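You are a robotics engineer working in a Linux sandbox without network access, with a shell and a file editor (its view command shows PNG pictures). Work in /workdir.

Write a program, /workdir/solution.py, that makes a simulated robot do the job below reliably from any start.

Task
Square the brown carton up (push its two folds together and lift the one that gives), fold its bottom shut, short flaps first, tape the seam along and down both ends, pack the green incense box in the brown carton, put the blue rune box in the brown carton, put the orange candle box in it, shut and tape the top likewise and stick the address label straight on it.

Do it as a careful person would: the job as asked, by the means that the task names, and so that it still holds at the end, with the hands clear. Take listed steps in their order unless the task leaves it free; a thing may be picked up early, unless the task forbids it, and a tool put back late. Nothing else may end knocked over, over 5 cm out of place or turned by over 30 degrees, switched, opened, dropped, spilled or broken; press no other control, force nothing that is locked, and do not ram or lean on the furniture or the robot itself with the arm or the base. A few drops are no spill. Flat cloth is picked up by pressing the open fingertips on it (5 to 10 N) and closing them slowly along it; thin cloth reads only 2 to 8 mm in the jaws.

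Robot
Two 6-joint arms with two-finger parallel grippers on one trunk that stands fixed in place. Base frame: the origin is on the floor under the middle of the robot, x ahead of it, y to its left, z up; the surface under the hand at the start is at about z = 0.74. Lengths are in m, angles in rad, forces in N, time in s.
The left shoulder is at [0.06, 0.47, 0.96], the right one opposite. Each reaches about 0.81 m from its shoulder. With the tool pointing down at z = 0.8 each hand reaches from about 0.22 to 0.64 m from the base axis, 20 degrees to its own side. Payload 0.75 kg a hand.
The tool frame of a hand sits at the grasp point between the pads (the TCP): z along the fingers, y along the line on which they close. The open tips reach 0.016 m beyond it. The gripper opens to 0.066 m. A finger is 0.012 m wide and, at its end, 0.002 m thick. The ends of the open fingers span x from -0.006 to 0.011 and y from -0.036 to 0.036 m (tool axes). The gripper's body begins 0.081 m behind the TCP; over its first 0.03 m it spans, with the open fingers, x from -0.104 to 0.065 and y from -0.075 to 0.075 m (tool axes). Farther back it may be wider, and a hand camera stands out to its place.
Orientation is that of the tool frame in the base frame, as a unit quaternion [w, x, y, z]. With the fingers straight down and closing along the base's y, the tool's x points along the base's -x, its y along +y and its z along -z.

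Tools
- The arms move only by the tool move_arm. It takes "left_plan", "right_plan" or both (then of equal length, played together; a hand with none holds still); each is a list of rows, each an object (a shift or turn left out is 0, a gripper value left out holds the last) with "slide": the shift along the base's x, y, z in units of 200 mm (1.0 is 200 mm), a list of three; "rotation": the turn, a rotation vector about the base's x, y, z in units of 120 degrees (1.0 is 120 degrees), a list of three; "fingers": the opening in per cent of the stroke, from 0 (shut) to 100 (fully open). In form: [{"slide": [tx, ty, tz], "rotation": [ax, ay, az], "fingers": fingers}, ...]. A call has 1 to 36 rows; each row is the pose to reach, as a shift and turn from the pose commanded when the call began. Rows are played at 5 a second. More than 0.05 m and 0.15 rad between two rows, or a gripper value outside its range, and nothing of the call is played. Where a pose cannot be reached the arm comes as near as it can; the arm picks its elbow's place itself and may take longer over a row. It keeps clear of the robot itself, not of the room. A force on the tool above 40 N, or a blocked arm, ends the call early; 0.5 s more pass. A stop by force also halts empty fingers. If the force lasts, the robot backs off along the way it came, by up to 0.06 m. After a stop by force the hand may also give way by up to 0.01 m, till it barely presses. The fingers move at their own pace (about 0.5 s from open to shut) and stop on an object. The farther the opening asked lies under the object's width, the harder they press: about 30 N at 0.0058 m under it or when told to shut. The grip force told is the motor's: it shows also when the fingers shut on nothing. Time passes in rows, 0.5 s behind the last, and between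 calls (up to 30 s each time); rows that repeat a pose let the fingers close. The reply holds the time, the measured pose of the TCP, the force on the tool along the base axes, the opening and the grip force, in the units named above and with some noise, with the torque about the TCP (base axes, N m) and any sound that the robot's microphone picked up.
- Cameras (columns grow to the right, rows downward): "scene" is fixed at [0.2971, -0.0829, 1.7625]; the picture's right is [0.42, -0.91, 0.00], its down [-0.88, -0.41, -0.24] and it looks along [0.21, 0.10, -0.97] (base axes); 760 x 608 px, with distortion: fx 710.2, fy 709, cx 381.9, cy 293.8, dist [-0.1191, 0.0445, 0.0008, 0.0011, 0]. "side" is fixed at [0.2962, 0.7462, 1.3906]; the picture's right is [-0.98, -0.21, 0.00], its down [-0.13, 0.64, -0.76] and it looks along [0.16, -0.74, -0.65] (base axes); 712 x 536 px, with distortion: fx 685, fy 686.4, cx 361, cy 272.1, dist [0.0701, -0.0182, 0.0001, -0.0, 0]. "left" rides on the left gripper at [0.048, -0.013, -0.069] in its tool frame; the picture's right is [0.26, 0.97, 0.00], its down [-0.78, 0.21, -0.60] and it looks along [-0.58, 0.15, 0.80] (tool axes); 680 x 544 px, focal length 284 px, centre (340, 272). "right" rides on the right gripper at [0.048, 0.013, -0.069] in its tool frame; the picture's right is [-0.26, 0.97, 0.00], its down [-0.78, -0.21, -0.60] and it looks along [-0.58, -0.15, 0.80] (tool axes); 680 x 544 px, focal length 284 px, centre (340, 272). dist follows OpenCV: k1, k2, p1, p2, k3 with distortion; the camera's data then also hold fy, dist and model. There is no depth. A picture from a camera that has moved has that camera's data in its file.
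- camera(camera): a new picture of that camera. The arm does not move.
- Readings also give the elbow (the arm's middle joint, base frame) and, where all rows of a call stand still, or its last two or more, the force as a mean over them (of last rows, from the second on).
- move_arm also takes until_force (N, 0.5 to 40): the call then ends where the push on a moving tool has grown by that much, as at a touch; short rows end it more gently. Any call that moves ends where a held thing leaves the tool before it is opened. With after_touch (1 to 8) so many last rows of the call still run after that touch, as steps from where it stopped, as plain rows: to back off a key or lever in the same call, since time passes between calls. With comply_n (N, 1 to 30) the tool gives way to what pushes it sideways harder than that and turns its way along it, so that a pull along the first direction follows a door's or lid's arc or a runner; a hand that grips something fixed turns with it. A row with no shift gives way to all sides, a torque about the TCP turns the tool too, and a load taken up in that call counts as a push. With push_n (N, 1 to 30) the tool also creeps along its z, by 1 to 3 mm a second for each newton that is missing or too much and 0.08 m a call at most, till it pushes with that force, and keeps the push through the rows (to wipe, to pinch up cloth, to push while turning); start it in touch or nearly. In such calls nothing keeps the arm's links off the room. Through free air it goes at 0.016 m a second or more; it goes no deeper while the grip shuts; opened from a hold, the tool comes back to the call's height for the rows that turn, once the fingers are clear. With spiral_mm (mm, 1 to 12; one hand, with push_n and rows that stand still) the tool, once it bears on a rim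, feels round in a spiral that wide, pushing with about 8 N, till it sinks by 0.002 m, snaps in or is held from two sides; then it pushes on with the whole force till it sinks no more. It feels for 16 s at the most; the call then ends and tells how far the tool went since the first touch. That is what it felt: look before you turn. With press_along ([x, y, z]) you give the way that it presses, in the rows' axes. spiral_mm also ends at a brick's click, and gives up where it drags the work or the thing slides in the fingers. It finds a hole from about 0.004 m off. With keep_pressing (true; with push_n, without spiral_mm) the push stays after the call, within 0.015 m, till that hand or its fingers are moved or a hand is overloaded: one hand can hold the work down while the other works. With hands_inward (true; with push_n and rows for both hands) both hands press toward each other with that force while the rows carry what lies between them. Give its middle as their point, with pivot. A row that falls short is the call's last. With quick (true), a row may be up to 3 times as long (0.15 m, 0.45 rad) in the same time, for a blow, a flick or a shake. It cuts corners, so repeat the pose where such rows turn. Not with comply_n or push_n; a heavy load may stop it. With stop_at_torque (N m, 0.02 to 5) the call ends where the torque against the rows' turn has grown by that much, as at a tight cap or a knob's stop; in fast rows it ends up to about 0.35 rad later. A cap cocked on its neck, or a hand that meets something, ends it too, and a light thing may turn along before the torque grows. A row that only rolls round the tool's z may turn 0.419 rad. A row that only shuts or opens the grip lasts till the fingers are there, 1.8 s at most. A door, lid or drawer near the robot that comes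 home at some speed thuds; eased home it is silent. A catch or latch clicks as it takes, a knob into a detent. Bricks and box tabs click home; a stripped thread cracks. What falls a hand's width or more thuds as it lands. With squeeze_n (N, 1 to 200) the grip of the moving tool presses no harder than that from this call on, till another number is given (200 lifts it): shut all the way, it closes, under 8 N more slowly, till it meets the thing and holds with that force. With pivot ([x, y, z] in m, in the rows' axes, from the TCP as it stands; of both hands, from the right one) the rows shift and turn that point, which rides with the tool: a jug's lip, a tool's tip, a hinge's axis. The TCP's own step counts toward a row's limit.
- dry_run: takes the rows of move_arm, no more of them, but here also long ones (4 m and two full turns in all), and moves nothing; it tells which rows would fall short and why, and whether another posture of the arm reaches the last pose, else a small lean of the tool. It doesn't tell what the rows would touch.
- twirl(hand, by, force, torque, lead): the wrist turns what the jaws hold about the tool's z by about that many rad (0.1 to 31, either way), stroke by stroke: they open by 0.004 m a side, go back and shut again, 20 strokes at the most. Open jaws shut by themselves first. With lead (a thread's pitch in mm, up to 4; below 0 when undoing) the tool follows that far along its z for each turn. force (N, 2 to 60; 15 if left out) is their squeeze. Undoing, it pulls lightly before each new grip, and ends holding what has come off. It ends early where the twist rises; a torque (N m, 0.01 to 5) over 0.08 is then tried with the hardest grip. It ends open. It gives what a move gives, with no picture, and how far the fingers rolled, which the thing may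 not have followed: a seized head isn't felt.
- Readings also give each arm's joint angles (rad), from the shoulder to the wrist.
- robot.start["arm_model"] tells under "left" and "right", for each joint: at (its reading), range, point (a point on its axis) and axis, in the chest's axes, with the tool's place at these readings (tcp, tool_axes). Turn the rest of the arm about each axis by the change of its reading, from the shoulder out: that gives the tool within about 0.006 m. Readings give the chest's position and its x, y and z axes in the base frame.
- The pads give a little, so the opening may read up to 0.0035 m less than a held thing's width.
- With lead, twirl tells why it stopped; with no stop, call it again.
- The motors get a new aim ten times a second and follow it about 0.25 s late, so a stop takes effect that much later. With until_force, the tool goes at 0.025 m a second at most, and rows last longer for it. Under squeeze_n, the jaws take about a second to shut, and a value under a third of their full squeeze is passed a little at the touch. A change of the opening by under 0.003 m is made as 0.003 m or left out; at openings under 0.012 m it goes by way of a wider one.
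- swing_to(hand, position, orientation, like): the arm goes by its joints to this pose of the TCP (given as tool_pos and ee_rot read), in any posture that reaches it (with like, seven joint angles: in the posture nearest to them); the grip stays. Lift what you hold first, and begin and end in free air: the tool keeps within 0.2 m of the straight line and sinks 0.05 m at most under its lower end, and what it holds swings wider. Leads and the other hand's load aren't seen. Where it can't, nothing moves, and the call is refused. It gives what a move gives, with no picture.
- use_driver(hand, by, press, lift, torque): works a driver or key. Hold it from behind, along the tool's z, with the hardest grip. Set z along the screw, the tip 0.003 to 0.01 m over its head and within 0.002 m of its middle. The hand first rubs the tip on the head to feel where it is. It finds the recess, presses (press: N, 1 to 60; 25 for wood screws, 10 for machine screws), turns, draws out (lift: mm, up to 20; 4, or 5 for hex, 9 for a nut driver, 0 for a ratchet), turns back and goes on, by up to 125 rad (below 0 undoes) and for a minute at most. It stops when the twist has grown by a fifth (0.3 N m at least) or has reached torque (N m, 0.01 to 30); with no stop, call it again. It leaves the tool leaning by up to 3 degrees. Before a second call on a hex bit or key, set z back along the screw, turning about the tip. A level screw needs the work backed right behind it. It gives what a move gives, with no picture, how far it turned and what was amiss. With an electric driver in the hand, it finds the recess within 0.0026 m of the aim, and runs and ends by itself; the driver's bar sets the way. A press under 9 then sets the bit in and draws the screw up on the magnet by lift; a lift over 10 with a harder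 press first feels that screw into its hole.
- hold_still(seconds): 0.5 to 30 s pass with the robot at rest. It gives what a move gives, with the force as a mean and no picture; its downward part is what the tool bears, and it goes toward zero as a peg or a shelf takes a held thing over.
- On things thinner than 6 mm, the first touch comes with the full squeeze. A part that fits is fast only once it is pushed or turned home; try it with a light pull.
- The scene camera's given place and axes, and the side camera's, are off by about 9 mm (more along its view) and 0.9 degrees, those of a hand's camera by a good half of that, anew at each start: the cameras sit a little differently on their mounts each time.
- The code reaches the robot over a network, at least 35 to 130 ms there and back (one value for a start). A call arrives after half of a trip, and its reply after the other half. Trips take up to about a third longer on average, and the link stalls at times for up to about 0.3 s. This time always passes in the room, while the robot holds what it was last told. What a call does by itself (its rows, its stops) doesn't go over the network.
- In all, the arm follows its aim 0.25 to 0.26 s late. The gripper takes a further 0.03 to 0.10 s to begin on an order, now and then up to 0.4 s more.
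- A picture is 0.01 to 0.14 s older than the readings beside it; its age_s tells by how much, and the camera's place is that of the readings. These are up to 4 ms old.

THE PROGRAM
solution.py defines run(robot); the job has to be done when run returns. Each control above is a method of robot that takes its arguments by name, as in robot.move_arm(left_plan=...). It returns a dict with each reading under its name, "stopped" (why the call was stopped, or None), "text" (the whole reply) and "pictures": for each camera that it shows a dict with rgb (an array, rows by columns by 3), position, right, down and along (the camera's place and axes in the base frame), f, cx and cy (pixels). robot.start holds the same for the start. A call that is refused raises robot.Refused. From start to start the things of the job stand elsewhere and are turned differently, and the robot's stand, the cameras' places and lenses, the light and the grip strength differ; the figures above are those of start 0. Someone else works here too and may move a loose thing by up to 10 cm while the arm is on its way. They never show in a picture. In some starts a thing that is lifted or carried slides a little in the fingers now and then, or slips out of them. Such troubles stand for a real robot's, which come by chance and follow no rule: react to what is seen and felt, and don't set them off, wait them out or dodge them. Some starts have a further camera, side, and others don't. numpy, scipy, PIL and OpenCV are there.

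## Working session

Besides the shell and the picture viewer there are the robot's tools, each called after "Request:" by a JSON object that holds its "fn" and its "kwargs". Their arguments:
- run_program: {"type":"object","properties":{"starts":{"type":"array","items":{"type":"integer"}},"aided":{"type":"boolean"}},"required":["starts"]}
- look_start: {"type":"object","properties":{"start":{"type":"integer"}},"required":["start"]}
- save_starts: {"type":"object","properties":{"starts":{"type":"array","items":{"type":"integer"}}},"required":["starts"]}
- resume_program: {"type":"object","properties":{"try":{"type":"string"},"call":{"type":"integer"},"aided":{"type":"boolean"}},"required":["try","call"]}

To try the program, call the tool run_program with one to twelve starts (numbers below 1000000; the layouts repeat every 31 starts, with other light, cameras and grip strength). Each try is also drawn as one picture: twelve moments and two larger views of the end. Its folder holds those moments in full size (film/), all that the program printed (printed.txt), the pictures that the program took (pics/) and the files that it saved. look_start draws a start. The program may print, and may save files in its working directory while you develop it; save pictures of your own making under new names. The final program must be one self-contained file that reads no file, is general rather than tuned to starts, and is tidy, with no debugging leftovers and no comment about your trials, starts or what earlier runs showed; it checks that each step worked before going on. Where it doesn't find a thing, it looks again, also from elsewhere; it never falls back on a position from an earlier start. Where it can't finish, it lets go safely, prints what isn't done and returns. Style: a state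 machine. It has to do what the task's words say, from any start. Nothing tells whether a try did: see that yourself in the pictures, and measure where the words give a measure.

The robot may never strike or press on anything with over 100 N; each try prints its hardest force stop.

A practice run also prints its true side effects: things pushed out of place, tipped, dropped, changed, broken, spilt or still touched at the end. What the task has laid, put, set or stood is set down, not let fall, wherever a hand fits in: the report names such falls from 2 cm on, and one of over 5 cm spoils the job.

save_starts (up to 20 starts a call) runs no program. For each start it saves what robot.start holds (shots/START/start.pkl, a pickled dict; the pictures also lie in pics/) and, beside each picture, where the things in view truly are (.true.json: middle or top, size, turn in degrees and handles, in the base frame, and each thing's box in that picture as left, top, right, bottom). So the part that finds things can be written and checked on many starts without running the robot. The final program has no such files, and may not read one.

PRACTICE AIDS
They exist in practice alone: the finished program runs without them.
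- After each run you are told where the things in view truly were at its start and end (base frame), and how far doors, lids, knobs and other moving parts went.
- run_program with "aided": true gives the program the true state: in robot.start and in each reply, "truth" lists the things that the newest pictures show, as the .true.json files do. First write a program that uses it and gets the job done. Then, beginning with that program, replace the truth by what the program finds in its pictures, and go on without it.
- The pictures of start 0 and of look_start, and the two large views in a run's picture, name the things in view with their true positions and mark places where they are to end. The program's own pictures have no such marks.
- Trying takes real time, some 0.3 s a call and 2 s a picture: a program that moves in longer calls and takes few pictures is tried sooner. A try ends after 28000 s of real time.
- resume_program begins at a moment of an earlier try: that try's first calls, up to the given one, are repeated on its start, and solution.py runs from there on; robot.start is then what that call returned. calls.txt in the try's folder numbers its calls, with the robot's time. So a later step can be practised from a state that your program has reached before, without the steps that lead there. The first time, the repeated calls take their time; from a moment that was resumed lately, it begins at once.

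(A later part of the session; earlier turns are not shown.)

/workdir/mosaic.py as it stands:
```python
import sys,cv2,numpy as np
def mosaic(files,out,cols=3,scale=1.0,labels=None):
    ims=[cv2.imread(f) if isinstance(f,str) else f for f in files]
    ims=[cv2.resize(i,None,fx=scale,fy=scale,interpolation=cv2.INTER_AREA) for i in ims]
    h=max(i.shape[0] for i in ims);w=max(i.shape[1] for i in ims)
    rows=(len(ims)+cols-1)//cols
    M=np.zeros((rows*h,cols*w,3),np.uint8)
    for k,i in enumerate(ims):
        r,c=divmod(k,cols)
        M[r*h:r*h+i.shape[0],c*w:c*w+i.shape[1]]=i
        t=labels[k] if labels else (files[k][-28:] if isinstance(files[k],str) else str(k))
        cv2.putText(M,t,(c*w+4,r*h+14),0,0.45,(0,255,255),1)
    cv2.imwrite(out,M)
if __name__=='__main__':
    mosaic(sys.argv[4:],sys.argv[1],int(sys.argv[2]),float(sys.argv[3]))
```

```bash
cd /workdir && cat al.py un.py && tail -50 runs/129_start331/calls.txt | cut -c1-200 && ls runs/129_start331/pics | tail -24
```

```text
import sys,glob,os
d=glob.glob(f'runs/{sys.argv[1]}*')[0]; a,b=int(sys.argv[2]),int(sys.argv[3])
pics=sorted((int(os.path.basename(f).split('_')[0]),os.path.basename(f).split('_')[1][0]) for f in glob.glob(d+'/pics/*.png') if '/000_' not in f); k=0; t0=0; on=False
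for l in open(d+'/calls.txt'):
    w=l.split(); s=w[3][0]+'%.1f'%(float(w[1])-t0); t0=float(w[1])
    if w[3]=='camera': s='[%d%s#%s]'%(*pics[k],w[0]); on=a<=pics[k][0]<=b; k+=1
    if on: print(s,end=' ')
print()
"""views from the pictures of an unaided run (readings by inverse kinematics)"""
exec(open('/workdir/ck.py').read())
def blank(run):
    d=glob.glob(f'/workdir/runs/{run}*')[0]; j=Job(Still(shot(6))); j.dir=d; return j
def uview(j,name,width=STROKE,bend=None):
    p=pic(f'{j.dir}/pics/{name}.png'); cam=name.split('_')[1]
    for a in j.arms: a.read=REST.copy(); a.width=STROKE
    if cam!='scene':
        a=getattr(j,cam); u,_,v=np.linalg.svd(np.column_stack([p['right'],p['down'],p['along']])); tool=Pose(p['position'],u@v)@MOUNT[cam].inv()
        qs=[a.told.ik([tool],b)[0] for b in ((bend,) if bend else (1,-1))]; a.read=max(qs,key=lambda q:ease(q[None])-0.01*abs(q[3])); a.width=width
    return View(j.scene if cam=='scene' else a.camera,p,j.arms)
_b=Cell(Still(shot(6))); MOUNT={a.hand:a.camera.mount for a in _b.arms}
674 1237.8 s move_arm
675 1239.6 s move_arm
676 1239.7 s camera
677 1241.6 s move_arm
678 1241.7 s camera
679 1241.9 s camera
680 1242.7 s camera
681 1245.0 s move_arm
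682 1246.4 s swing_to
683 1249.6 s move_arm
684 1249.9 s camera
685 1257.9 s move_arm
686 1259.8 s move_arm
687 1260.6 s move_arm
688 1261.4 s move_arm
689 1261.5 s camera
690 1262.9 s move_arm
691 1263.7 s move_arm
692 1264.5 s move_arm
693 1266.1 s move_arm
694 1267.3 s move_arm
695 1273.1 s move_arm
696 1281.1 s move_arm
697 1284.1 s move_arm
698 1284.9 s move_arm
699 1285.7 s move_arm
700 1286.5 s move_arm
701 1286.6 s camera
702 1286.7 s camera
703 1286.9 s camera
704 1287.2 s camera
705 1293.3 s move_arm
706 1295.5 s move_arm
707 1296.3 s move_arm
708 1297.2 s move_arm
709 1298.0 s move_arm
710 1300.2 s move_arm
711 1301.5 s move_arm
712 1305.2 s move_arm
713 1310.7 s move_arm
714 1318.5 s move_arm
715 1320.7 s move_arm
716 1323.1 s move_arm
717 1325.7 s move_arm
718 1325.8 s camera
719 1328.5 s move_arm
720 1328.5 s camera
721 1328.7 s camera
722 1331.9 s move_arm
723 1334.5 s move_arm
712_right.json
712_right.png
713_scene.json
713_scene.png
714_scene.json
714_scene.png
718_left.json
718_left.png
723_left.json
723_left.png
735_scene.json
735_scene.png
736_left.json
736_left.png
737_right.json
737_right.png
738_scene.json
738_scene.png
752_left.json
752_left.png
754_right.json
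754_right.png
755_scene.json
755_scene.png
```

```bash
cd /workdir && cat p/c_sight.py p/f_cell.py
```

```text
# ------------------------------------------------------------------ sight

# Colours as hue (degrees) with its tolerance and a range of strength, in log ratios against neutral grey.
COLOURS = {"card": (54, 26, 0.2, 0.75), "tape": (58, 22, 0.62, 2.0), "orange": (57, 18, 0.85, 3.0),
           "red": (8, 22, 0.55, 3.0), "blue": (-112, 35, 0.35, 3.0), "green": (140, 25, 0.62, 3.0)}
PRINTED = ("green", "blue", "orange")        # the boxes have a line of another colour just inside their rims
SHADES = {"white": (1.26, 9), "grey": (0.65, 1.45), "dark": (-1, 0.76)}        # lightness against the table's


def soft(value, width):
    """0 well below zero, 1 well above."""
    return np.clip(0.5 + value / width, 0, 1)


class Camera:
    """A camera, and what is learnt about how it truly sits on its mount."""

    def __init__(self, name, arm=None):
        self.name, self.arm = name, arm
        scale = 0.55 if arm else 1.0
        self.error = Guess(np.zeros(6), vec(0.006, 0.006, 0.01, 0.011, 0.011, 0.011) * scale)
        self.mount = None


class View:
    """One picture, with the arms' readings at its time."""

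    def __init__(self, camera, picture, arms):
        self.camera, self.readings = camera, {arm: (arm.read, arm.width) for arm in arms}
        u, _, v = np.linalg.svd(np.column_stack([picture["right"], picture["down"], picture["along"]]))
        self.mount = Pose(picture["position"], u @ v)
        if camera.arm:
            camera.mount = self.mount = camera.arm.told.fk(camera.arm.read).inv() @ self.mount
        self.focal, self.centre = vec(picture["f"], picture.get("fy", picture["f"])), vec(picture["cx"], picture["cy"])
        self.dist = picture.get("dist", np.zeros(5))
        self.rgb = cv2.GaussianBlur(np.asarray(picture["rgb"], np.float32), (0, 0), 0.6)
        self.size = vec(self.rgb.shape[1], self.rgb.shape[0])
        self.light = self.rgb.max(axis=2) / 255
        tint = -np.diff(np.log(cv2.GaussianBlur(self.rgb, (0, 0), 0.7) + 4), axis=2)
        greyish = (np.abs(tint - (0.05, 0.13)) < (0.11, 0.22)).all(axis=2) & (self.light > 0.3) & (self.light < 0.95)
        plenty = greyish.sum() > 3000
        tint -= np.median(tint[greyish], axis=0) if plenty else np.float32((0.06, 0.12))
        self.light /= np.percentile(self.light[greyish], 40) if plenty else 0.5
        self.strength, self.hue = cv2.cartToPolar(tint[..., 0].copy(), tint[..., 1].copy(), angleInDegrees=True)
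        self.masks = {}

    def guesses(self):
        arm = self.camera.arm
        return [self.camera.error] + ([arm.offsets, arm.mounting] if arm else [])

    @property
    def pose(self):
        arm, pose = self.camera.arm, self.mount @ self.camera.error.pose
        return arm.fk(self.readings[arm][0] + arm.offsets.value) @ pose if arm else pose

    def has(self, colour, pixels):
        """How well these pixels have that colour, from 0 to 1."""
        if colour not in self.masks:
            if colour in COLOURS:
                hue, tolerance, low, high = COLOURS[colour]
                fits = (soft(tolerance - np.abs(wrap(self.hue - hue, 360)), 12) * soft(self.strength - low, 0.12)
                        * soft(high - self.strength, 0.2) * soft(self.light - 0.34, 0.16))
            else:
                low, high = SHADES[colour]
                fits = (soft(self.light - low, 0.14) * soft(high - self.light, 0.14)
                        * soft((0.4 if colour == "dark" else 0.17) - self.strength, 0.1))
            self.masks[colour] = np.uint8(fits * 255)
        return self.sample(self.masks[colour], pixels) / np.float32(255)

    def project(self, points, pose=None):
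        """Pixels of points; what is behind the camera or far to its side lands far outside the picture."""
        pose = pose or self.pose
        local = (points - pose.p) @ pose.R
        xy = local[..., :2] / np.maximum(local[..., 2:], 1e-4)
        x, y, (k1, k2, p1, p2, k3) = xy[..., 0], xy[..., 1], self.dist
        r = np.minimum(x * x + y * y, 1.3 * ((self.size / 2 / self.focal) ** 2).sum())
        gain = 1 + r * (k1 + r * (k2 + r * k3))
        bent = np.stack([x * gain + 2 * p1 * x * y + p2 * (r + 2 * x * x),
                         y * gain + 2 * p2 * x * y + p1 * (r + 2 * y * y)], -1)
        return np.clip(bent * self.focal + self.centre, -1e4, 1e4)

    def shows(self, points, pose=None):
        """Which points are in the picture and not hidden by the arms."""
        pose = pose or self.pose
        pixels = self.project(points, pose)
        free = ((pixels > 4) & (pixels < self.size - 5)).all(-1)
        rays, reach = unit(points - pose.p), np.linalg.norm(points - pose.p, axis=-1)
        for arm, (read, width) in self.readings.items():
            middles, radii = arm.cover((read + arm.offsets.value)[None], width)
            own = arm is self.camera.arm
            middles = middles[0] - (self.pose @ self.camera.error.pose.inv() if own else pose).p
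            room = (middles ** 2).sum(1) - (radii + (0.002 if own else 0.006)) ** 2
            along = rays[free] @ middles[room > 2e-4].T
            free[free] = ((along < np.sqrt(room[room > 2e-4])) | (along > reach[free][:, None])).all(1)
        return free

    @staticmethod
    def sample(image, pixels):
        return cv2.remap(image, pixels.astype(np.float32), None, cv2.INTER_LINEAR, borderMode=cv2.BORDER_REPLICATE)


class Outline:
    """Points on the edges of a thing that should show in a view, and where the picture has them."""

    def __init__(self, view, thing, others=(), parts=None, step=0.008):
        self.view, self.thing = view, thing
        solids, pose = thing.solids(), view.pose
        parts = [i for i, solid in enumerate(solids) if solid.colour] if parts is None else parts
        edges = [solids[i].edges(step) for i in parts]
        self.part = np.repeat(parts, [len(points) for points, _ in edges])
        self.local = np.vstack([points for points, _ in edges])
        along = np.vstack([directions @ solids[i].pose.R.T for i, (_, directions) in zip(parts, edges)])
        points = self.points(solids)
        solids = solids + list(others)

        def cast(targets):
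            hits = [solid.hit(pose.p, unit(targets - pose.p)) for solid in solids]
            first, index = np.argmin([depth for depth, _ in hits], axis=0), np.arange(len(targets))
            return (np.array([depth for depth, _ in hits])[first, index], np.array([n for _, n in hits])[first, index],
                    first)

        reach = np.linalg.norm(points - pose.p, axis=1)
        seen = view.shows(points, pose) & (cast(points)[0] > reach - 0.0015)
        self.keep(seen)
        points, along, reach = points[seen], along[seen], reach[seen]
        aside = unit(np.cross(points - pose.p, along)) * (reach * 1.2 / view.focal[0])[:, None]
        (depth_a, normal_a, solid_a), (depth_b, normal_b, solid_b) = cast(points + aside), cast(points - aside)
        colours, own = np.array([str(solid.colour) for solid in solids]), len(solids) - len(others)
        mine_a, mine_b = [np.isfinite(depth) & (first < own) & (colours[first] == colours[self.part])
                          for depth, first in ((depth_a, solid_a), (depth_b, solid_b))]
        step_in_depth = np.abs(np.minimum(depth_a, 9) - np.minimum(depth_b, 9)) > 0.012
        real = (mine_a != mine_b) | (mine_a & (step_in_depth | (np.abs((normal_a * normal_b).sum(1)) < 0.9)))
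        self.keep(real)
        self.pixels, self.rim = view.project(points[real], pose), (mine_a != mine_b)[real]
        tangent = unit(view.project(points[real] + along[real] * 0.001, pose) - self.pixels)
        self.normal = tangent[:, ::-1] * (1, -1)
        outward = view.project((points + aside * np.where(mine_a, -1, 1)[:, None])[real], pose) - self.pixels
        self.normal *= np.sign((self.normal * outward).sum(1))[:, None]
        self.colour, self.zoom = colours[self.part], np.maximum(1, view.focal[0] / 950 / reach[real])
        self.offset = self.clarity = np.zeros(len(self.pixels))

    def keep(self, which):
        self.part, self.local = self.part[which], self.local[which]

    def points(self, solids):
        R, p = np.array([solid.pose.R for solid in solids]), np.array([solid.pose.p for solid in solids])
        return (R[self.part] @ self.local[..., None])[..., 0] + p[self.part]

    def match(self, reach):
        """Look across each edge for a step that has the thing's colour on its inner side.

        The reach either way is in pixels or, where the edge is near the camera, in millimetres.
        """
        if not len(self.pixels):
            return self
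        reach = reach * self.zoom[:, None]
        steps = np.arange(-math.ceil(reach.max()) - 3, math.ceil(reach.max()) + 4)
        line = self.pixels[:, None] + self.normal[:, None] * steps[:, None]
        side = (self.normal[:, ::-1] * (1, -1))[:, None]
        profile = sum(View.sample(self.view.rgb, line + side * shift) for shift in (-1.5, 0, 1.5)) / 3
        change = profile[:, 2:] - profile[:, :-2]
        grey = change.mean(axis=2, keepdims=True)
        edge = np.sqrt(grey[..., 0] ** 2 + 2.5 * ((change - grey) ** 2).sum(axis=2))
        member, deeper = np.zeros((2,) + line.shape[:2])
        for colour in set(self.colour):
            which = self.colour == colour
            member[which] = self.view.has(colour, line[which])
            if colour in PRINTED:
                deeper[which] = self.view.has(colour, line[which] - 3 * self.normal[which, None])
        inner, outer, here = np.maximum(member, 0.6 * deeper)[:, :-6], member[:, 6:], edge[:, 2:-2]
        gate = np.where(self.rim[:, None], (0.1 + 0.9 * inner) * (1 - 0.7 * outer),
                        0.1 + 0.5 * np.maximum(inner, outer))
        peak = (here >= edge[:, 1:-3]) & (here >= edge[:, 3:-1])
        near = np.exp(-0.5 * (steps[3:-3] / reach) ** 2) * (abs(steps[3:-3]) < reach + 1)
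        merit = peak * gate * here / (here + 10) * near
        best, index = merit.argmax(1), np.arange(len(merit))
        before, top, after = (edge[index, best + k] for k in (1, 2, 3))
        self.offset = steps[3:-3][best] + np.clip(0.5 * (after - before) / (2 * top - before - after + 1e-6), -0.5, 0.5)
        self.offset, self.clarity = self.offset / self.zoom, soft(merit[index, best] - 0.14, 0.14)
        return self

    def misses(self, points):
        return ((self.view.project(points) - self.pixels) * self.normal).sum(1) / self.zoom - self.offset


def solids_of(things, but=None):
    return [solid for thing in things if thing is not but for solid in thing.solids()]


def fit(sought, views, things, reaches, calibrate=False):
    """Adjust the sought things till their edges lie on those in the pictures, looking ever less far for these.

    The other things may hide parts of them. To calibrate is to adjust the arms and cameras along with them.
    """
    guesses = dict.fromkeys(guess for owner in sought + (views if calibrate else []) for guess in owner.guesses())
    sightings = list(itertools.product(views, sought))
    free = [(guess, i) for guess in guesses for i in np.flatnonzero(guess.spread)]
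    spread = np.array([guess.spread[i] for guess, i in free])
    for reach in reaches:
        others = {thing: solids_of(things, thing) for thing in sought}
        outlines = [Outline(view, thing, others[thing]).match(reach) for view, thing in sightings]
        outlines = [outline for outline in outlines if len(outline.pixels) > 5]
        sightings = [(outline.view, outline.thing) for outline in outlines]
        if not outlines:
            return
        trust = np.concatenate([o.clarity * (o.rim | (reach <= 6)) / (1 + len(o.pixels) / 60) for o in outlines])

        points = [outline.points(outline.thing.solids()) for outline in outlines]
        errors, columns = [outline.misses(p) for outline, p in zip(outlines, points)], []
        for guess, i in free:
            guess.value[i] += guess.spread[i] * 1e-3
            moved = {thing: thing.solids() for thing in {o.thing for o in outlines} if guess in thing.guesses()}
            columns.append(np.concatenate([o.misses(o.points(moved[o.thing])) if o.thing in moved else
                                           o.misses(p) if guess in o.view.guesses() else error
                                           for o, p, error in zip(outlines, points, errors)]))
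            guess.value[i] -= guess.spread[i] * 1e-3
        error, move = np.concatenate(errors), np.zeros(len(free))
        J = (np.array(columns) - error).T * 1e3
        stray = np.array([guess.value[i] - guess.expected[i] for guess, i in free]) / spread
        for scale in np.geomspace(reach, max(0.7, reach / 5), 6):
            weight = trust / (1 + ((error + J @ move) / scale) ** 2) ** 2 / max(1.0, reach / 3) ** 2
            move = -np.linalg.solve(J.T @ (J * weight[:, None]) + np.eye(len(free)), J.T @ (weight * error) + stray)
        for (guess, i), change in zip(free, move * spread):
            guess.value[i] += change


def agreement(thing, views, things, parts=None, reach=3):
    """The share of a thing's rim, as it should show in these views, that the pictures bear out."""
    outlines = [Outline(view, thing, solids_of(things, thing), parts).match(reach) for view in views]
    borne_out = sum((outline.clarity * outline.rim * (np.abs(outline.offset) < reach)).sum() for outline in outlines)
    return borne_out / max(sum(outline.rim.sum() for outline in outlines), 20)


def showing(thing, views, things, parts=None):
    """A score for comparing guesses: it grows with each edge point that is found and falls with each that is not."""
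    outlines = [Outline(view, thing, solids_of(things, thing), parts).match(5) for view in views]
    return sum(((o.clarity * np.exp(-(o.offset / 6) ** 2) - 0.35) * (0.6 + 0.4 * o.rim)).sum() for o in outlines)


def from_above(view, middle, half, z, cell):
    """The points of a level square, rows along x and columns along y, and their pixels."""
    ticks = np.arange(-round(half / cell), round(half / cell) + 1) * cell
    points = np.stack(np.broadcast_arrays(middle[0] + ticks[:, None], middle[1] + ticks, z), -1)
    return points, view.project(points)


def table_edge(view, cell=0.005):
    """How far ahead of the robot the grey of the table begins."""
    points, pixels = from_above(view, (0.3, 0), 0.6, TABLE, cell)
    grey, shown = view.has("grey", pixels), view.shows(points)
    rise = ((grey[4:] - grey[:-4]) * shown[4:] * shown[:-4]).sum(1)
    ahead = points[2:-2, 0, 0]
    return ahead[np.argmax(np.convolve(rise, np.ones(3), "same") * (ahead > 0.17) * (ahead < 0.43))]


def candidates(thing, view, around, reach, yaws, others, edge, count=3, cell=0.004):
    """Ground poses within reach of a point at which the thing's colours best cover those of the picture.

    What other solids cover, or lies off the table's edge, counts neither way.
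    """
    solids = [solid.placed(thing.rest) for solid in thing.shape() if solid.colour]
    corners = [solid.corners() for solid in solids]
< truncated lines 265-346 >
...om_for(self, solid, places, *but):
        """How far the edges of a solid, taken to each of these places, stay from the surroundings."""
        points = np.vstack([place @ solid.pose @ solid.edges(0.02)[0] for place in places])
        return min(other.distance(points).min() for other in self.surroundings(*but))

    def travel(self, arm, posture, opening=None, detours=([],)):
        postures = route(arm, posture, self.obstacles(), self.other(arm).balls(), opening, detours)
        self.pass_through(arm, postures, opening)

    def rest(self, *arms):
        for arm in arms or self.arms:
            if not arm.thing and np.abs(arm.goal - REST).max() > 0.01:
                self.travel(arm, REST)

    def room(self, arm, opening=0.0, touching=(), moving=(), other=None):
        """The clearance of postures, where fingertips may meet the table and some things, and others move along."""
        solids, touchable = self.surroundings(*touching, *moving), [self.table] + solids_of(touching)
        return lambda postures: clearance(arm.balls(postures, opening), solids, touchable, other)

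    def plan(self, arm, make, options, cost=None, least=0.002, enough=0.015, bends=(1, -1), **around_it):
        way = best_way(arm, make, options, self.room(arm, **around_it), cost, least, enough, bends)
        if way is None:
            raise NoWay(f"the {arm.hand} arm has no way to do this")
        return way

    def plan_both(self, make, options, cost=None, **around_it):
        """Ways for the two arms that run together; make takes the arm first."""
        found, other = {}, None
        for arm in self.arms:
            found[arm] = self.plan(arm, partial(make, arm), options, cost, other=other, **around_it)
            other = arm.balls(found[arm].postures, around_it.get("opening", 0.0))
        return found

    def approach(self, ways, opening):
        """Take arms to the starts of their ways."""
        for arm, way in ways.items():
            self.travel(arm, way.postures[0], opening)
        self.settle(*ways)

    def come_to(self, thing, ways, opening):
        """Approach a thing, make sure that it is still there and give each arm's steps for where exactly it is."""
        self.approach(ways, opening)
        self.confirm(thing, *(() if thing is self.carton else ways))
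        return {arm: way.anew() for arm, way in ways.items()}

    def withdraw(self, arm):
        """Draw the fingers back from whatever they are at, as far as the arm can follow."""
        here, solids = Step(arm.aim), self.obstacles()
        for back, up in ((0.05, 0.04), (0.06, 0), (0.03, 0.02), (0, 0.05)):
            end = here.backed(back).moved(Z * up)
            postures = arm.ik([step.pose for step in filled([here, end], [6])], np.sign(arm.goal[4]))
            room = clearance(arm.balls(postures), solids, (), self.other(arm).balls())
            if ease(np.vstack([arm.goal, postures])) > -0.1 and room[-1] >= min(room[0], 0.01):
                return self.follow({arm: [end]}, 0.01)

    # -------------------------------------------------------------- looking

    def glance(self, arm, target, distance, heading, lean, roll=0):
        """A picture from a hand's camera with the target just over the fingers, taken from about these angles."""
        ahead = arm.camera.mount @ (Rx(rad(20)) @ Z * distance)

        def pose(turn, tilt, farther):
            axes = aim((heading + turn) * arm.side, lean + tilt, roll * arm.side)
            return [Step(Pose(target - axes @ ahead, axes)).backed(farther)]

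        solids, other = self.obstacles(), self.other(arm).balls()
        way = best_way(arm, pose, around((0, -15, 15, -30, 30), (0, 10, -10, 20, 35), (0, 0.05)),
                       lambda postures: clearance(arm.balls(postures, STROKE), solids, (), other),
                       strays((0, 0, 0), (0.004, 0.006, 2)), least=0.02, enough=0.03)
        if way is None or arm.thing:
            return []
        self.travel(arm, way.postures[0], STROKE)
        return [self.picture(arm.camera)]

    def visit(self, arm, point, distance=0.26):
        """A picture of a place from the side of the arm's shoulder."""
        towards = point - arm.shoulder
        return self.glance(arm, point, distance, deg(math.atan2(towards[1], towards[0])) * arm.side, 10)

    def arm_for(self, thing):
        return self.left if thing.centre[1] > 0 else self.right

    def track(self, thing, views, spread=ROUGHLY, reaches=(12, 6, 3, 2)):
        """Correct a thing's pose from where it is thought to be; tells how well the pictures then agree."""
        thing.put(thing.ground, spread)
        fit([thing], views, self.things, reaches)
        return agreement(thing, views, self.things)

    def search(self, thing, views, near, reach, yaws=None, refine=None):
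        """Look for a thing by its colours within reach of a point; tells how well the best find agrees."""
        yaws = ramp(0, thing.symmetry, rad(8)) if yaws is None else yaws
        finds = []
        beneath = [] if thing is self.carton else self.trays + [self.carton] * (thing in self.boxes)
        others = [other for other in self.things if other not in beneath]
        for score, ground in candidates(thing, views[0], near, reach, yaws, solids_of(others, thing), self.edge):
            thing.put(ground)
            share = (refine or self.track)(thing, views)
            values = [guess.value.copy() for guess in thing.guesses()[1:]]
            finds.append((share + score, share * (score > 0.1), thing.ground, values))
        _, share, ground, values = max(finds, key=lambda find: find[0])
        thing.put(ground)
        for guess, value in zip(thing.guesses()[1:], values):
            guess.value = value
        return share

    def find(self, thing, view, near=(0.5, 0), reach=0.7, yaws=None):
        """Find a thing in the scene camera's view, else from the hands, and count it among the known ones."""
        found = self.search(thing, [view], near, reach, yaws) > SURE
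        for x, y in around((0.5, 0.35, 0.65), (0.4, -0.45, 0.05, -0.65)):
            if not found and max(abs(x - near[0]), abs(y - near[1])) < reach + 0.2:
                views = self.visit(self.left if y > 0 else self.right, vec(x, y, TABLE), 0.36)
                found = bool(views) and self.search(thing, views, (x, y), 0.2, yaws) > SURE
        if not found:
            raise Trouble(f"the {thing.name} is not to be seen")
        if thing not in self.things:
            self.things.append(thing)

    def seat(self, thing):
        """Let a thing that has got to a new place rest on the table, unless a board may be under it."""
        foot = vec(*thing.centre[:2], TABLE)
        if thing is not self.feeder and all(tray in self.things and tray.solids()[0].distance(foot) > 0.001
                                            for tray in self.trays):
            thing.put(flat_pose(*thing.ground.p[:2], thing.ground.yaw, TABLE - TRAY))

    def spot(self, thing):
        """Make sure where a thing is, from the scene camera and from a hand; gives the views."""
        def is_there(view):
            return thing in self.things and agreement(thing, [view], self.things, reach=5) > SURE

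        view = self.picture(self.scene)
        if not is_there(view):
            self.rest()
            view = self.picture(self.scene)
        if not is_there(view):
            self.find(thing, view)
            self.seat(thing)
        views = self.visit(self.arm_for(thing), thing.centre) or [view]
        if self.track(thing, views, CLOSELY, (8, 4, 2)) < SURE * 0.7:
            raise Trouble(f"the {thing.name} is not where it was")
        return views

    def confirm(self, thing, *arms):
        """A last look before touching a thing: follow it by millimetres, but give up if it has been moved.

        It is taken from these arms' hands, else from the scene camera and both hands.
        """
        cameras = [arm.camera for arm in arms] or [self.scene, self.left.camera, self.right.camera]
        views = [self.picture(camera) for camera in cameras]
        before, centre = thing.ground, thing.centre
        share = self.track(thing, views, CLOSELY, (8, 4, 2))
        here, moved = thing.ground, share < SURE * 0.7 or norm(thing.centre - centre) > 0.012
        if not moved and (arms or share < 0.7):
            evidence = showing(thing, views, self.things)
            elsewhere = self.search(thing, views, centre, 0.11, here.yaw + np.radians(np.r_[-24:25:8]))
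            moved = (elsewhere > share + 0.05 and showing(thing, views, self.things) > evidence
                     and norm(thing.centre - centre) > 0.018)
        thing.put(before if moved else here)
        if moved:
            raise Trouble(f"the {thing.name} is not where it was")

    def orient_flat_carton(self, view):
        """Lying flat it has the same outline either way round; the slots between its flaps tell which it is."""
        carton, depths = self.carton, []
        grounds = [carton.ground, carton.ground @ flat_pose(-WIDTH, 0, math.pi)]
        across = np.array([[(LENGTH / 2 - WIDTH + x, y, TABLE + 0.011) for y in np.r_[-0.115:-0.06:8j, 0.06:0.115:8j]]
                           for x in np.r_[-0.012:0.012:25j]])
        for ground in grounds:
            light = View.sample(view.light, view.project(ground @ across)).mean(1)
            depths.append(light.min() / np.median(light))
        carton.put(grounds[int(np.argmin(depths))])

    def survey(self):
        """Find everything, and learn from many views of it how the arms and cameras are off."""
        self.things = []
        view = self.picture(self.scene)
        self.edge = table_edge(view)
        if self.search(self.leaflet, [view], (self.edge + 0.47, 0), 0.15, np.radians(np.r_[-36:37:6])) > SURE / 2:
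            self.things.append(self.leaflet)
        for thing in self.boxes + [self.feeder, self.gun]:
            self.find(thing, view)
        for tray, thing in zip(self.trays, (self.feeder, self.gun)):
            if self.search(tray, [view], thing.centre, 0.13) > SURE / 2:
                self.things.append(tray)
        self.find(self.carton, view, (0.45, 0), 0.25)
        self.orient_flat_carton(view)

        marks, tours = [self.carton, self.feeder] + self.boxes, []
        for arm in self.arms:
            tour = [v for angles in STUDIES
                    for v in self.glance(arm, self.carton.centre + Y * arm.side * 0.05, 0.29, *angles)]
            tour += [v for thing in marks[1:] + [self.gun] if self.arm_for(thing) is arm
                     for v in self.visit(arm, thing.centre)]
            tours.append(tour)
            self.rest(arm)
        later = self.picture(self.scene)
        for thing in marks + [self.gun]:
            if agreement(thing, [later], self.things) < agreement(thing, [view], self.things) - 0.25:
                raise Trouble(f"the {thing.name} has been moved")
        self.calibrate([view], tours, marks)

    def calibrate(self, views, tours, marks):
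        for tour in tours:
            for count, reaches in ((1, (45, 30, 18, 10, 6)), (2, (15, 8)), (4, (15, 8, 5)), (len(tour), (12, 6))):
                fit(marks, views + tour[:count], self.things, reaches, calibrate=True)
            views = views + tour
        fit([thing for thing in self.things if thing not in marks], views, self.things, (30, 15, 6))
        fit(self.things, views, self.things, (8, 4, 2.5, 2), calibrate=True)
        self.edge = table_edge(views[0])
        if min(np.median([agreement(self.carton, [view], self.things) for view in tour]) for tour in tours) < SURE:
            for guess in {guess for view in views for guess in view.guesses()}:
                guess.value[:] = 0
            raise Trouble("the hands' pictures do not fit together")

    # -------------------------------------------------------------- the carton

    def scan(self, views, index, values, parts):
        """Set one of the carton's angles to the value at which the edges of these parts show best."""
        form = self.carton.form

        def score(value):
            form.value[index] = value
            surprise = abs(value - form.expected[index]) / form.spread[index]
            return showing(self.carton, views, self.things, parts) - 4 * surprise

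        form.value[index] = max(values, key=score)

    def read_carton(self, carton, views):
        """Fit the carton's pose and those of its angles that are in doubt."""
        form = carton.form
        form.value = form.expected.copy()
        self.track(carton, views, ROUGHLY, (24, 14, 8))
        for index in np.flatnonzero(form.spread > 5):
            values = np.arange(-96, 131, 4.0) if index else np.arange(2, 111, 4.0)
            values = values[np.abs(values - form.expected[index]) <= 3 * form.spread[index]]
            self.scan(views, index, values, [3 + index] if index else None)
        return self.track(carton, views, ROUGHLY, (8, 5, 3, 2))

    def look_round(self):
        """Pictures of the carton from above and from both sides."""
        views = [view for arm in self.arms for view in self.glance(arm, self.carton.middle.p + Z * 0.03, 0.38, -75, 38)]
        return [self.picture(self.scene)] + views

    def locate(self, views, **angles):
        """Find the carton in pictures, of its angles these being in doubt; tells how well the pictures then agree."""
        carton = self.carton
        carton.expect(**angles)
        expected, ground = carton.guise, carton.ground
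        share = self.read_carton(carton, views)
        if share < 0.72:
            kept = carton.ground, carton.form.value.copy()
            carton.form.value = carton.form.expected.copy()
            carton.put(ground)
            yaws = ground.yaw + np.radians(np.r_[-80:81:8])
            found = self.search(carton, views, carton.centre, 0.16, yaws, self.read_carton)
            if found < share:
                carton.put(kept[0])
                carton.form.value = kept[1]
            share = max(share, found)
        if share < SURE:
            carton.guise, carton.form.value = expected, carton.form.expected.copy()
        carton.expect()
        return share

    def watch(self, **angles):
        """Look at the carton after working on it."""
        views = self.look_round()
        if self.locate(views, **angles) < SURE:
            raise Trouble("the carton is not as expected")
        return views

    def reread(self, guises):
        """Look at the carton when it may be in any of these guises, or near to one."""
        carton, views, finds = self.carton, self.look_round(), []
        for guise in guises:
            carton.guise = guise
            finds.append((self.locate(views, **carton.doubts()), carton.guise))
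        share, carton.guise = max(finds, key=lambda find: find[0])
        if share < SURE:
            raise Trouble("the carton is not to be made out")
        if carton.skew < 10:
            self.orient_flat_carton(views[0])
```

```bash
cd /workdir && cat p/z_dbg.py v/x.py t68.py res.sh br.sh; sed -n '/class Label/,/^class /p' p/b_things.py | head -60; python3 al.py 129_start331 715 760
```

```text
# ---- debugging aids (development builds only)
import base64, io, pickle, time, traceback, zlib
np.set_printoptions(precision=4, suppress=True, linewidth=170)
_LOG = open('log.txt', 'w')
def log(*a): print(*a, file=_LOG); _LOG.flush()
REC, TRUTH, LIVE, CALL0, RESUME, OPT = [], {}, set(), [0], None, {'stop': None, 'side': False, 'hook': None}
def ncall(): return CALL0[0] + len(REC)
def _see(r):
    if 'truth' in r:
        LIVE.clear()
        for t in r['truth']: TRUTH[t['name']] = t; LIVE.add(t['name']); SEEN[t['name']] = ncall()
SEEN = {}
_call = Body.call
def _dcall(self, name, **kw):
    try: r = _call(self, name, **kw)
    except Trouble as e: REC.append((name, None, {})); log('  #%d' % ncall(), e); raise
    REC.append((name, kw.get('camera'), {k: v for k, v in r.items() if k not in ('pictures', 'text')}))
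    _see(r)
    if r.get('stopped'): log('  #%d STOP' % ncall(), r['stopped'][:150])
    for k in r:
        if ('reach' in k or 'hear' in k) and r[k] and str(r[k]).replace('rip', '').replace('snap', '').strip(', '): log('  #%d' % ncall(), k, r[k])
    return r
Body.call = _dcall
def tground(t, turn=0): return flat_pose(t['centre'][0], t['centre'][1], rad(t['yaw'] + turn))
def mm(v): return '(' + ','.join('%.0f' % (x * 1e3) for x in v) + ')'
def true_carton(since=0):
    T = {n: t for n, t in TRUTH.items() if n.startswith('brown carton') and 'inside' not in n}; W = ['left', 'right', 'front', 'back']
    live = [n for n in T if SEEN[n] >= ncall() - since or n in LIVE]
    if len(live) < 3: return None
    walls = sorted([n for n in T if n.endswith('wall')], key=lambda n: -SEEN[n])
    th = 90 if not walls else 180 - T[walls[0]]['now'] if 'back' in walls[0] else T[walls[0]]['now']
    c, pts, fl = Carton(), {}, {}
    for end, s in (('bottom', 1), ('top', -1)):
        fl[end] = [T.get(f'brown carton {w} {end} flap', {'now': 0})['now'] for w in W]; c.form.value[:] = [th] + fl[end]; S = c.shape()
        for i, w in enumerate(W):
            pts['brown carton' if w == 'front' else f'brown carton {w} wall'] = S[i].pose.p; pts[f'brown carton {w} {end} flap'] = S[4 + i].pose.p * (1, 1, s)
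    a, d = np.array([pts[n] for n in live]), np.array([T[n]['centre'] for n in live])
    R = Rotation.align_vectors(d - d.mean(0), a - a.mean(0))[0].as_matrix()
    return Pose(d.mean(0) - R @ a.mean(0), R) @ Pose(-X * WIDTH / 2 * math.cos(rad(th))), th, fl
def report(j, since=3):
    c = j.carton; s = f"M {mm(c.middle.p)} h{deg(c.ground.yaw):.0f} " + ' '.join('%.0f' % v for v in c.form.value); t = true_carton(since)
    if t:
        P, th, fl = t; tilt = deg(math.acos(min(1, np.abs(P.R[2]).max()))); f = fl['top' if c.bottom_shut else 'bottom']; o = fl['bottom' if c.bottom_shut else 'top']
        if c.bottom_shut: f = [f[0], f[1], f[3], f[2]]
        s += f" | T d{mm(c.middle.p - P.p)} dh{deg(wrap(c.ground.yaw - P.yaw)):.1f} tilt{tilt:.0f} {th:.0f} " + ' '.join('%.0f' % v for v in f) + ' / ' + ' '.join('%.0f' % v for v in o)
    return s
def st(a): return f"{a.hand[0]} tip{mm(a.pose @ TIP)} err{mm(a.pose @ TIP - a.aim @ TIP)} w{a.width * 1e3:.1f}"
def _wrap(cls, name, after):
    f = getattr(cls, name)
    def g(self, *a, **k):
        r = f(self, *a, **k); after(self, r, *a, **k); return r
    setattr(cls, name, g)
SHARES = []
_wrap(Cell, 'track', lambda j, r, th, *a, **k: SHARES.append(r))
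_wrap(Cell, 'confirm', lambda j, r, th, *a: NOTES.append('cf%.2f' % SHARES[-1]))
_wrap(Cell, 'watch', lambda j, r, **k: NOTES.append('w%.2f' % SHARES[-1]))
_wrap(Body, 'feel', lambda j, r, *a: NOTES.append('feel' + mm(r.values())))
_agree = agreement
def agreement(*a, **k):
    r = _agree(*a, **k); AG[:] = [r]; return r
AG = [0]
def gun_error(j):
    t, c = TRUTH.get('red tape gun'), true_carton(3)
    if j.right.thing is not j.gun or 'red tape gun' not in LIVE or not c: return ''
    M = j.carton.middle.inv() @ j.right.pose @ j.right.grasp; P = c[0].inv()
    if j.carton.bottom_shut: P = Pose(R=Rx(math.pi)) @ P
    dc, dh = M @ vec(-0.141, 0.05, 0) - P @ vec(*t['centre']), M @ vec(-0.235, 0.032, 0) - P @ vec(*t['handles'][0]); return mm(dc + (dc - dh) * 1.5)
_wrap(TapeWork, 'regrasp', lambda j, r, a, *k: NOTES.append('rg%.2f/%.0f' % (AG[0], deg(lg(a.grasp.R @ Rx(math.pi))[1])) + gun_error(j)))
_wrap(TapeWork, 'tape_shows', lambda j, r, *a: NOTES.append(''.join('?' if x != x else '#' if x > TAPE_SHOWS else '.' for x in r) + '%.2f' % np.nanmin(np.r_[r, 9])))
_wrap(TapeWork, 'tape', lambda j, r, *a: NOTES.append('OK' if r else 'FLAWED'))
NOTES = []
def rel(j, name, pose):
    t, c = TRUTH.get(name), true_carton(3)
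    if not t or not c or name not in LIVE: return name[:5] + '?'
    P = c[0] @ Pose(R=Rx(math.pi)); return f"{name[:5]}{mm(P.inv() @ vec(*t['centre']))}{wrap(t['yaw'] - deg(P.yaw), 90):.0f}"
_wrap(PackWork, 'stow', lambda j, r, a: NOTES.append('tr%.2f ' % SHARES[-1] + ' '.join(rel(j, b.name, None) for b in list(j.carton.contents)[-1:])))
_wrap(PackWork, 'label_is_on', lambda j, r: NOTES.append(f"{r} tr{SHARES[-1]:.2f} " + rel(j, 'address label', None) + ' M%.1f' % deg(wrap(j.label.pose.yaw - j.carton.ground.yaw, math.pi))))
_wrap(PackWork, 'stick', lambda j, r: NOTES.append(f"tr{SHARES[-1]:.2f} {j.label_hold}"))
_wrap(TapeWork, 'take', lambda j, r, a, *k: NOTES.append('w%.1f' % (a.width * 1e3)))
_wrap(TapeWork, 'put_gun_back', lambda j, r: NOTES.append('tr%.2f' % SHARES[-1]))
class _P(pickle.Pickler):
    def persistent_id(s, o):
        if o is s.robot: return 'robot'
        if isinstance(o, type) and globals().get(o.__name__) is o and o.__module__ == Pose.__module__: return o.__name__
class _U(pickle.Unpickler):
    def persistent_load(s, n): return s.robot if n == 'robot' else globals()[n]
def checkpoint(j, name):
    with open('ck_%04d_%s.pkl' % (ncall(), name), 'wb') as f: p = _P(f, 4); p.robot = j.robot; p.dump((ncall(), {k: v for k, v in j.__dict__.items() if not callable(v)}, TRUTH, SEEN))
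_do = Job.do
class Halt(BaseException): pass
def _ddo(self, state):
    if OPT['stop'] and OPT['stop'](self, state): checkpoint(self, state.name); raise Halt
    checkpoint(self, state.name); n = ncall(); NOTES.clear()
    try: _do(self, state)
    except Trouble as e:
        tb = traceback.extract_tb(e.__traceback__); log(f'{n} {state.name} TROUBLE #{ncall()} {e}', [f.name for f in tb[1:] if f.name not in ('g', 'do', '<lambda>')][-3:], *NOTES, 'last%.2f' % (SHARES or [0])[-1], report(self)); raise
    log(f'{n} {state.name}', *NOTES, report(self))
Job.do = _ddo
def side(j):
    try: j.call('camera', camera='side')
    except Trouble: j.call('camera', camera='scene')
def restore(robot):
    u = _U(io.BytesIO(zlib.decompress(base64.b64decode(RESUME)))); u.robot = robot; n, d, T, S = u.load(); CALL0[0] = n; TRUTH.update(T); SEEN.update(S)
    class Blank:
        start = None
    j = Job.__new__(Job); keep = Body.__init__; Body.__init__ = lambda s, r: None; Job.__init__(j, robot); Body.__init__ = keep; j.__dict__.update(d)
    for old, new in zip([j.gun, j.feeder, j.leaflet] + j.boxes, [make_gun(), make_feeder(), make_leaflet()] + []): old.parts = new.parts
    return j
def run(robot):
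    _see(robot.start); j = restore(robot) if RESUME else Job(robot)
    try: (OPT['hook'] or Job.run)(j)
    except Halt: pass
    except Exception: log(traceback.format_exc())
    finally: checkpoint(j, 'END'); pickle.dump(({k: v for k, v in robot.start.items() if k not in ('pictures', 'text')}, REC), open('rec.pkl', 'wb')); log('calls', ncall(), 'cpu %.0f' % time.process_time())
OPT['stop']=lambda j,s: j.visits[State.RECOVER]>4 or j.visits[s]>{State.TURN:8,State.PICK:7,State.STOW:5,State.TAPE:7,State.INSPECT_TAPE:8}.get(s,4)
exec(open('ck.py').read())
exec(open('p/z_dbg.py').read().split("def report")[0].replace("_LOG = open('log.txt', 'w')","").replace("Body.call = _dcall",""))
def trace(run,a,b,show=True):
    d=glob.glob(f'runs/{run}*')[0]; start,rec=pickle.load(open(d+'/rec.pkl','rb')); j=load(run,a); base=min(int(os.path.basename(f)[3:7]) for f in glob.glob(d+'/ck_*.pkl')); out=[]; P0=None
    for i in range(a-base,b-base):
        name,cam,r=rec[i]; REC[:]=rec[:i+1]; _see(r)
        if 'left_tool_pos' not in r: continue
        for x in j.arms: x.take(r)
        t=true_carton(0)
        if not t: continue
        P,th,fl=t; P0=P0 or P; f=fl['top' if j.carton.bottom_shut else 'bottom']; top=j.carton.top.inv()
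        out.append((i+1+base,P.p-P0.p,deg(wrap(P.yaw-P0.yaw)),th,f))
        if show: print(i+1+base,mm(P.p-P0.p),'y%.0f sk%.0f'%(out[-1][2],th),' '.join('%.0f'%v for v in f),'L',mm(top@(j.left.pose@TIP)),'%.0f'%(j.left.width*1e3),'R',mm(top@(j.right.pose@TIP)),'%.0f'%(j.right.width*1e3))
    return out
if __name__=='__main__': trace(sys.argv[1],int(sys.argv[2]),int(sys.argv[3]))
#!/bin/bash
# res.sh RUN CALL [python lines]: build a solution that goes on from a checkpoint
f=$(ls runs/$1*/ck_$(printf %04d $2)_*.pkl | head -1); echo $f
python3 -c "
import sys,zlib,base64; print('RESUME =',repr(base64.b64encode(zlib.compress(open('$f','rb').read())).decode()))" > v/res.py
shift; shift; for l in "$@"; do if [ -f "$l" ]; then cat "$l"; else echo "$l"; fi; done >> v/res.py
./mk.sh v/res.py
#!/bin/bash
# br.sh n: one-line flow per run, plus troubles
for d in $(ls -d runs/*/ | sort | tail -${1:-1}); do echo "== $d"
awk '/^[0-9]+ [A-Z_]+/{s=$2; gsub(/_/,"",s); s=substr(s,1,5); if($2=="INSPECT_TAPE")s="it:"$3","$4; if($2=="TAPE"){s="TAPE:"; for(i=3;i<=NF&&$i!="M";i++) if($i=="OK"||$i=="FLAWED")s=s $i}; if($2=="INSPECT_LABEL")s="il:"$3" "$5" "$6; if($3=="TROUBLE")s=s"!"$1; printf "%s ", s} END{print ""}' $d/log.txt | sed -E 's/#{4,}/##/g'
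grep -E "TROUBLE|STOP|Error|refused|reach|heard" $d/log.txt | sed -E 's/ M \([^|]*\| T d[^ ]* dh[^ ]* tilt0//; s/ 90 90 90 90 90 \/.*//; s/ \/ [-0-9 ]*$//' | cut -c1-${W:-200} | head -${H:-8}; grep -v "^Trouble" $d/printed.txt | tail -2 | cut -c1-200; done
[718l#684] m8.0 m1.9 m0.8 m0.8 [723l#689] m1.4 m0.8 m0.8 m1.6 m1.2 m5.8 m8.0 m3.0 m0.8 m0.8 m0.8 [735s#701] [736l#702] [737r#703] [738s#704] m6.1 m2.2 m0.8 m0.9 m0.8 m2.2 m1.3 m3.7 m5.5 m7.8 m2.2 m2.4 m2.6 [752l#718] m2.7 [754r#720] [755s#721] m3.2 m2.6 
```

```bash
cd /workdir && python3 mosaic.py /tmp/m.png 2 1 runs/129_start331/pics/738_scene.png runs/129_start331/pics/755_scene.png runs/129_start331/pics/736_left.png runs/129_start331/pics/737_right.png
```

```text
(no output)
```

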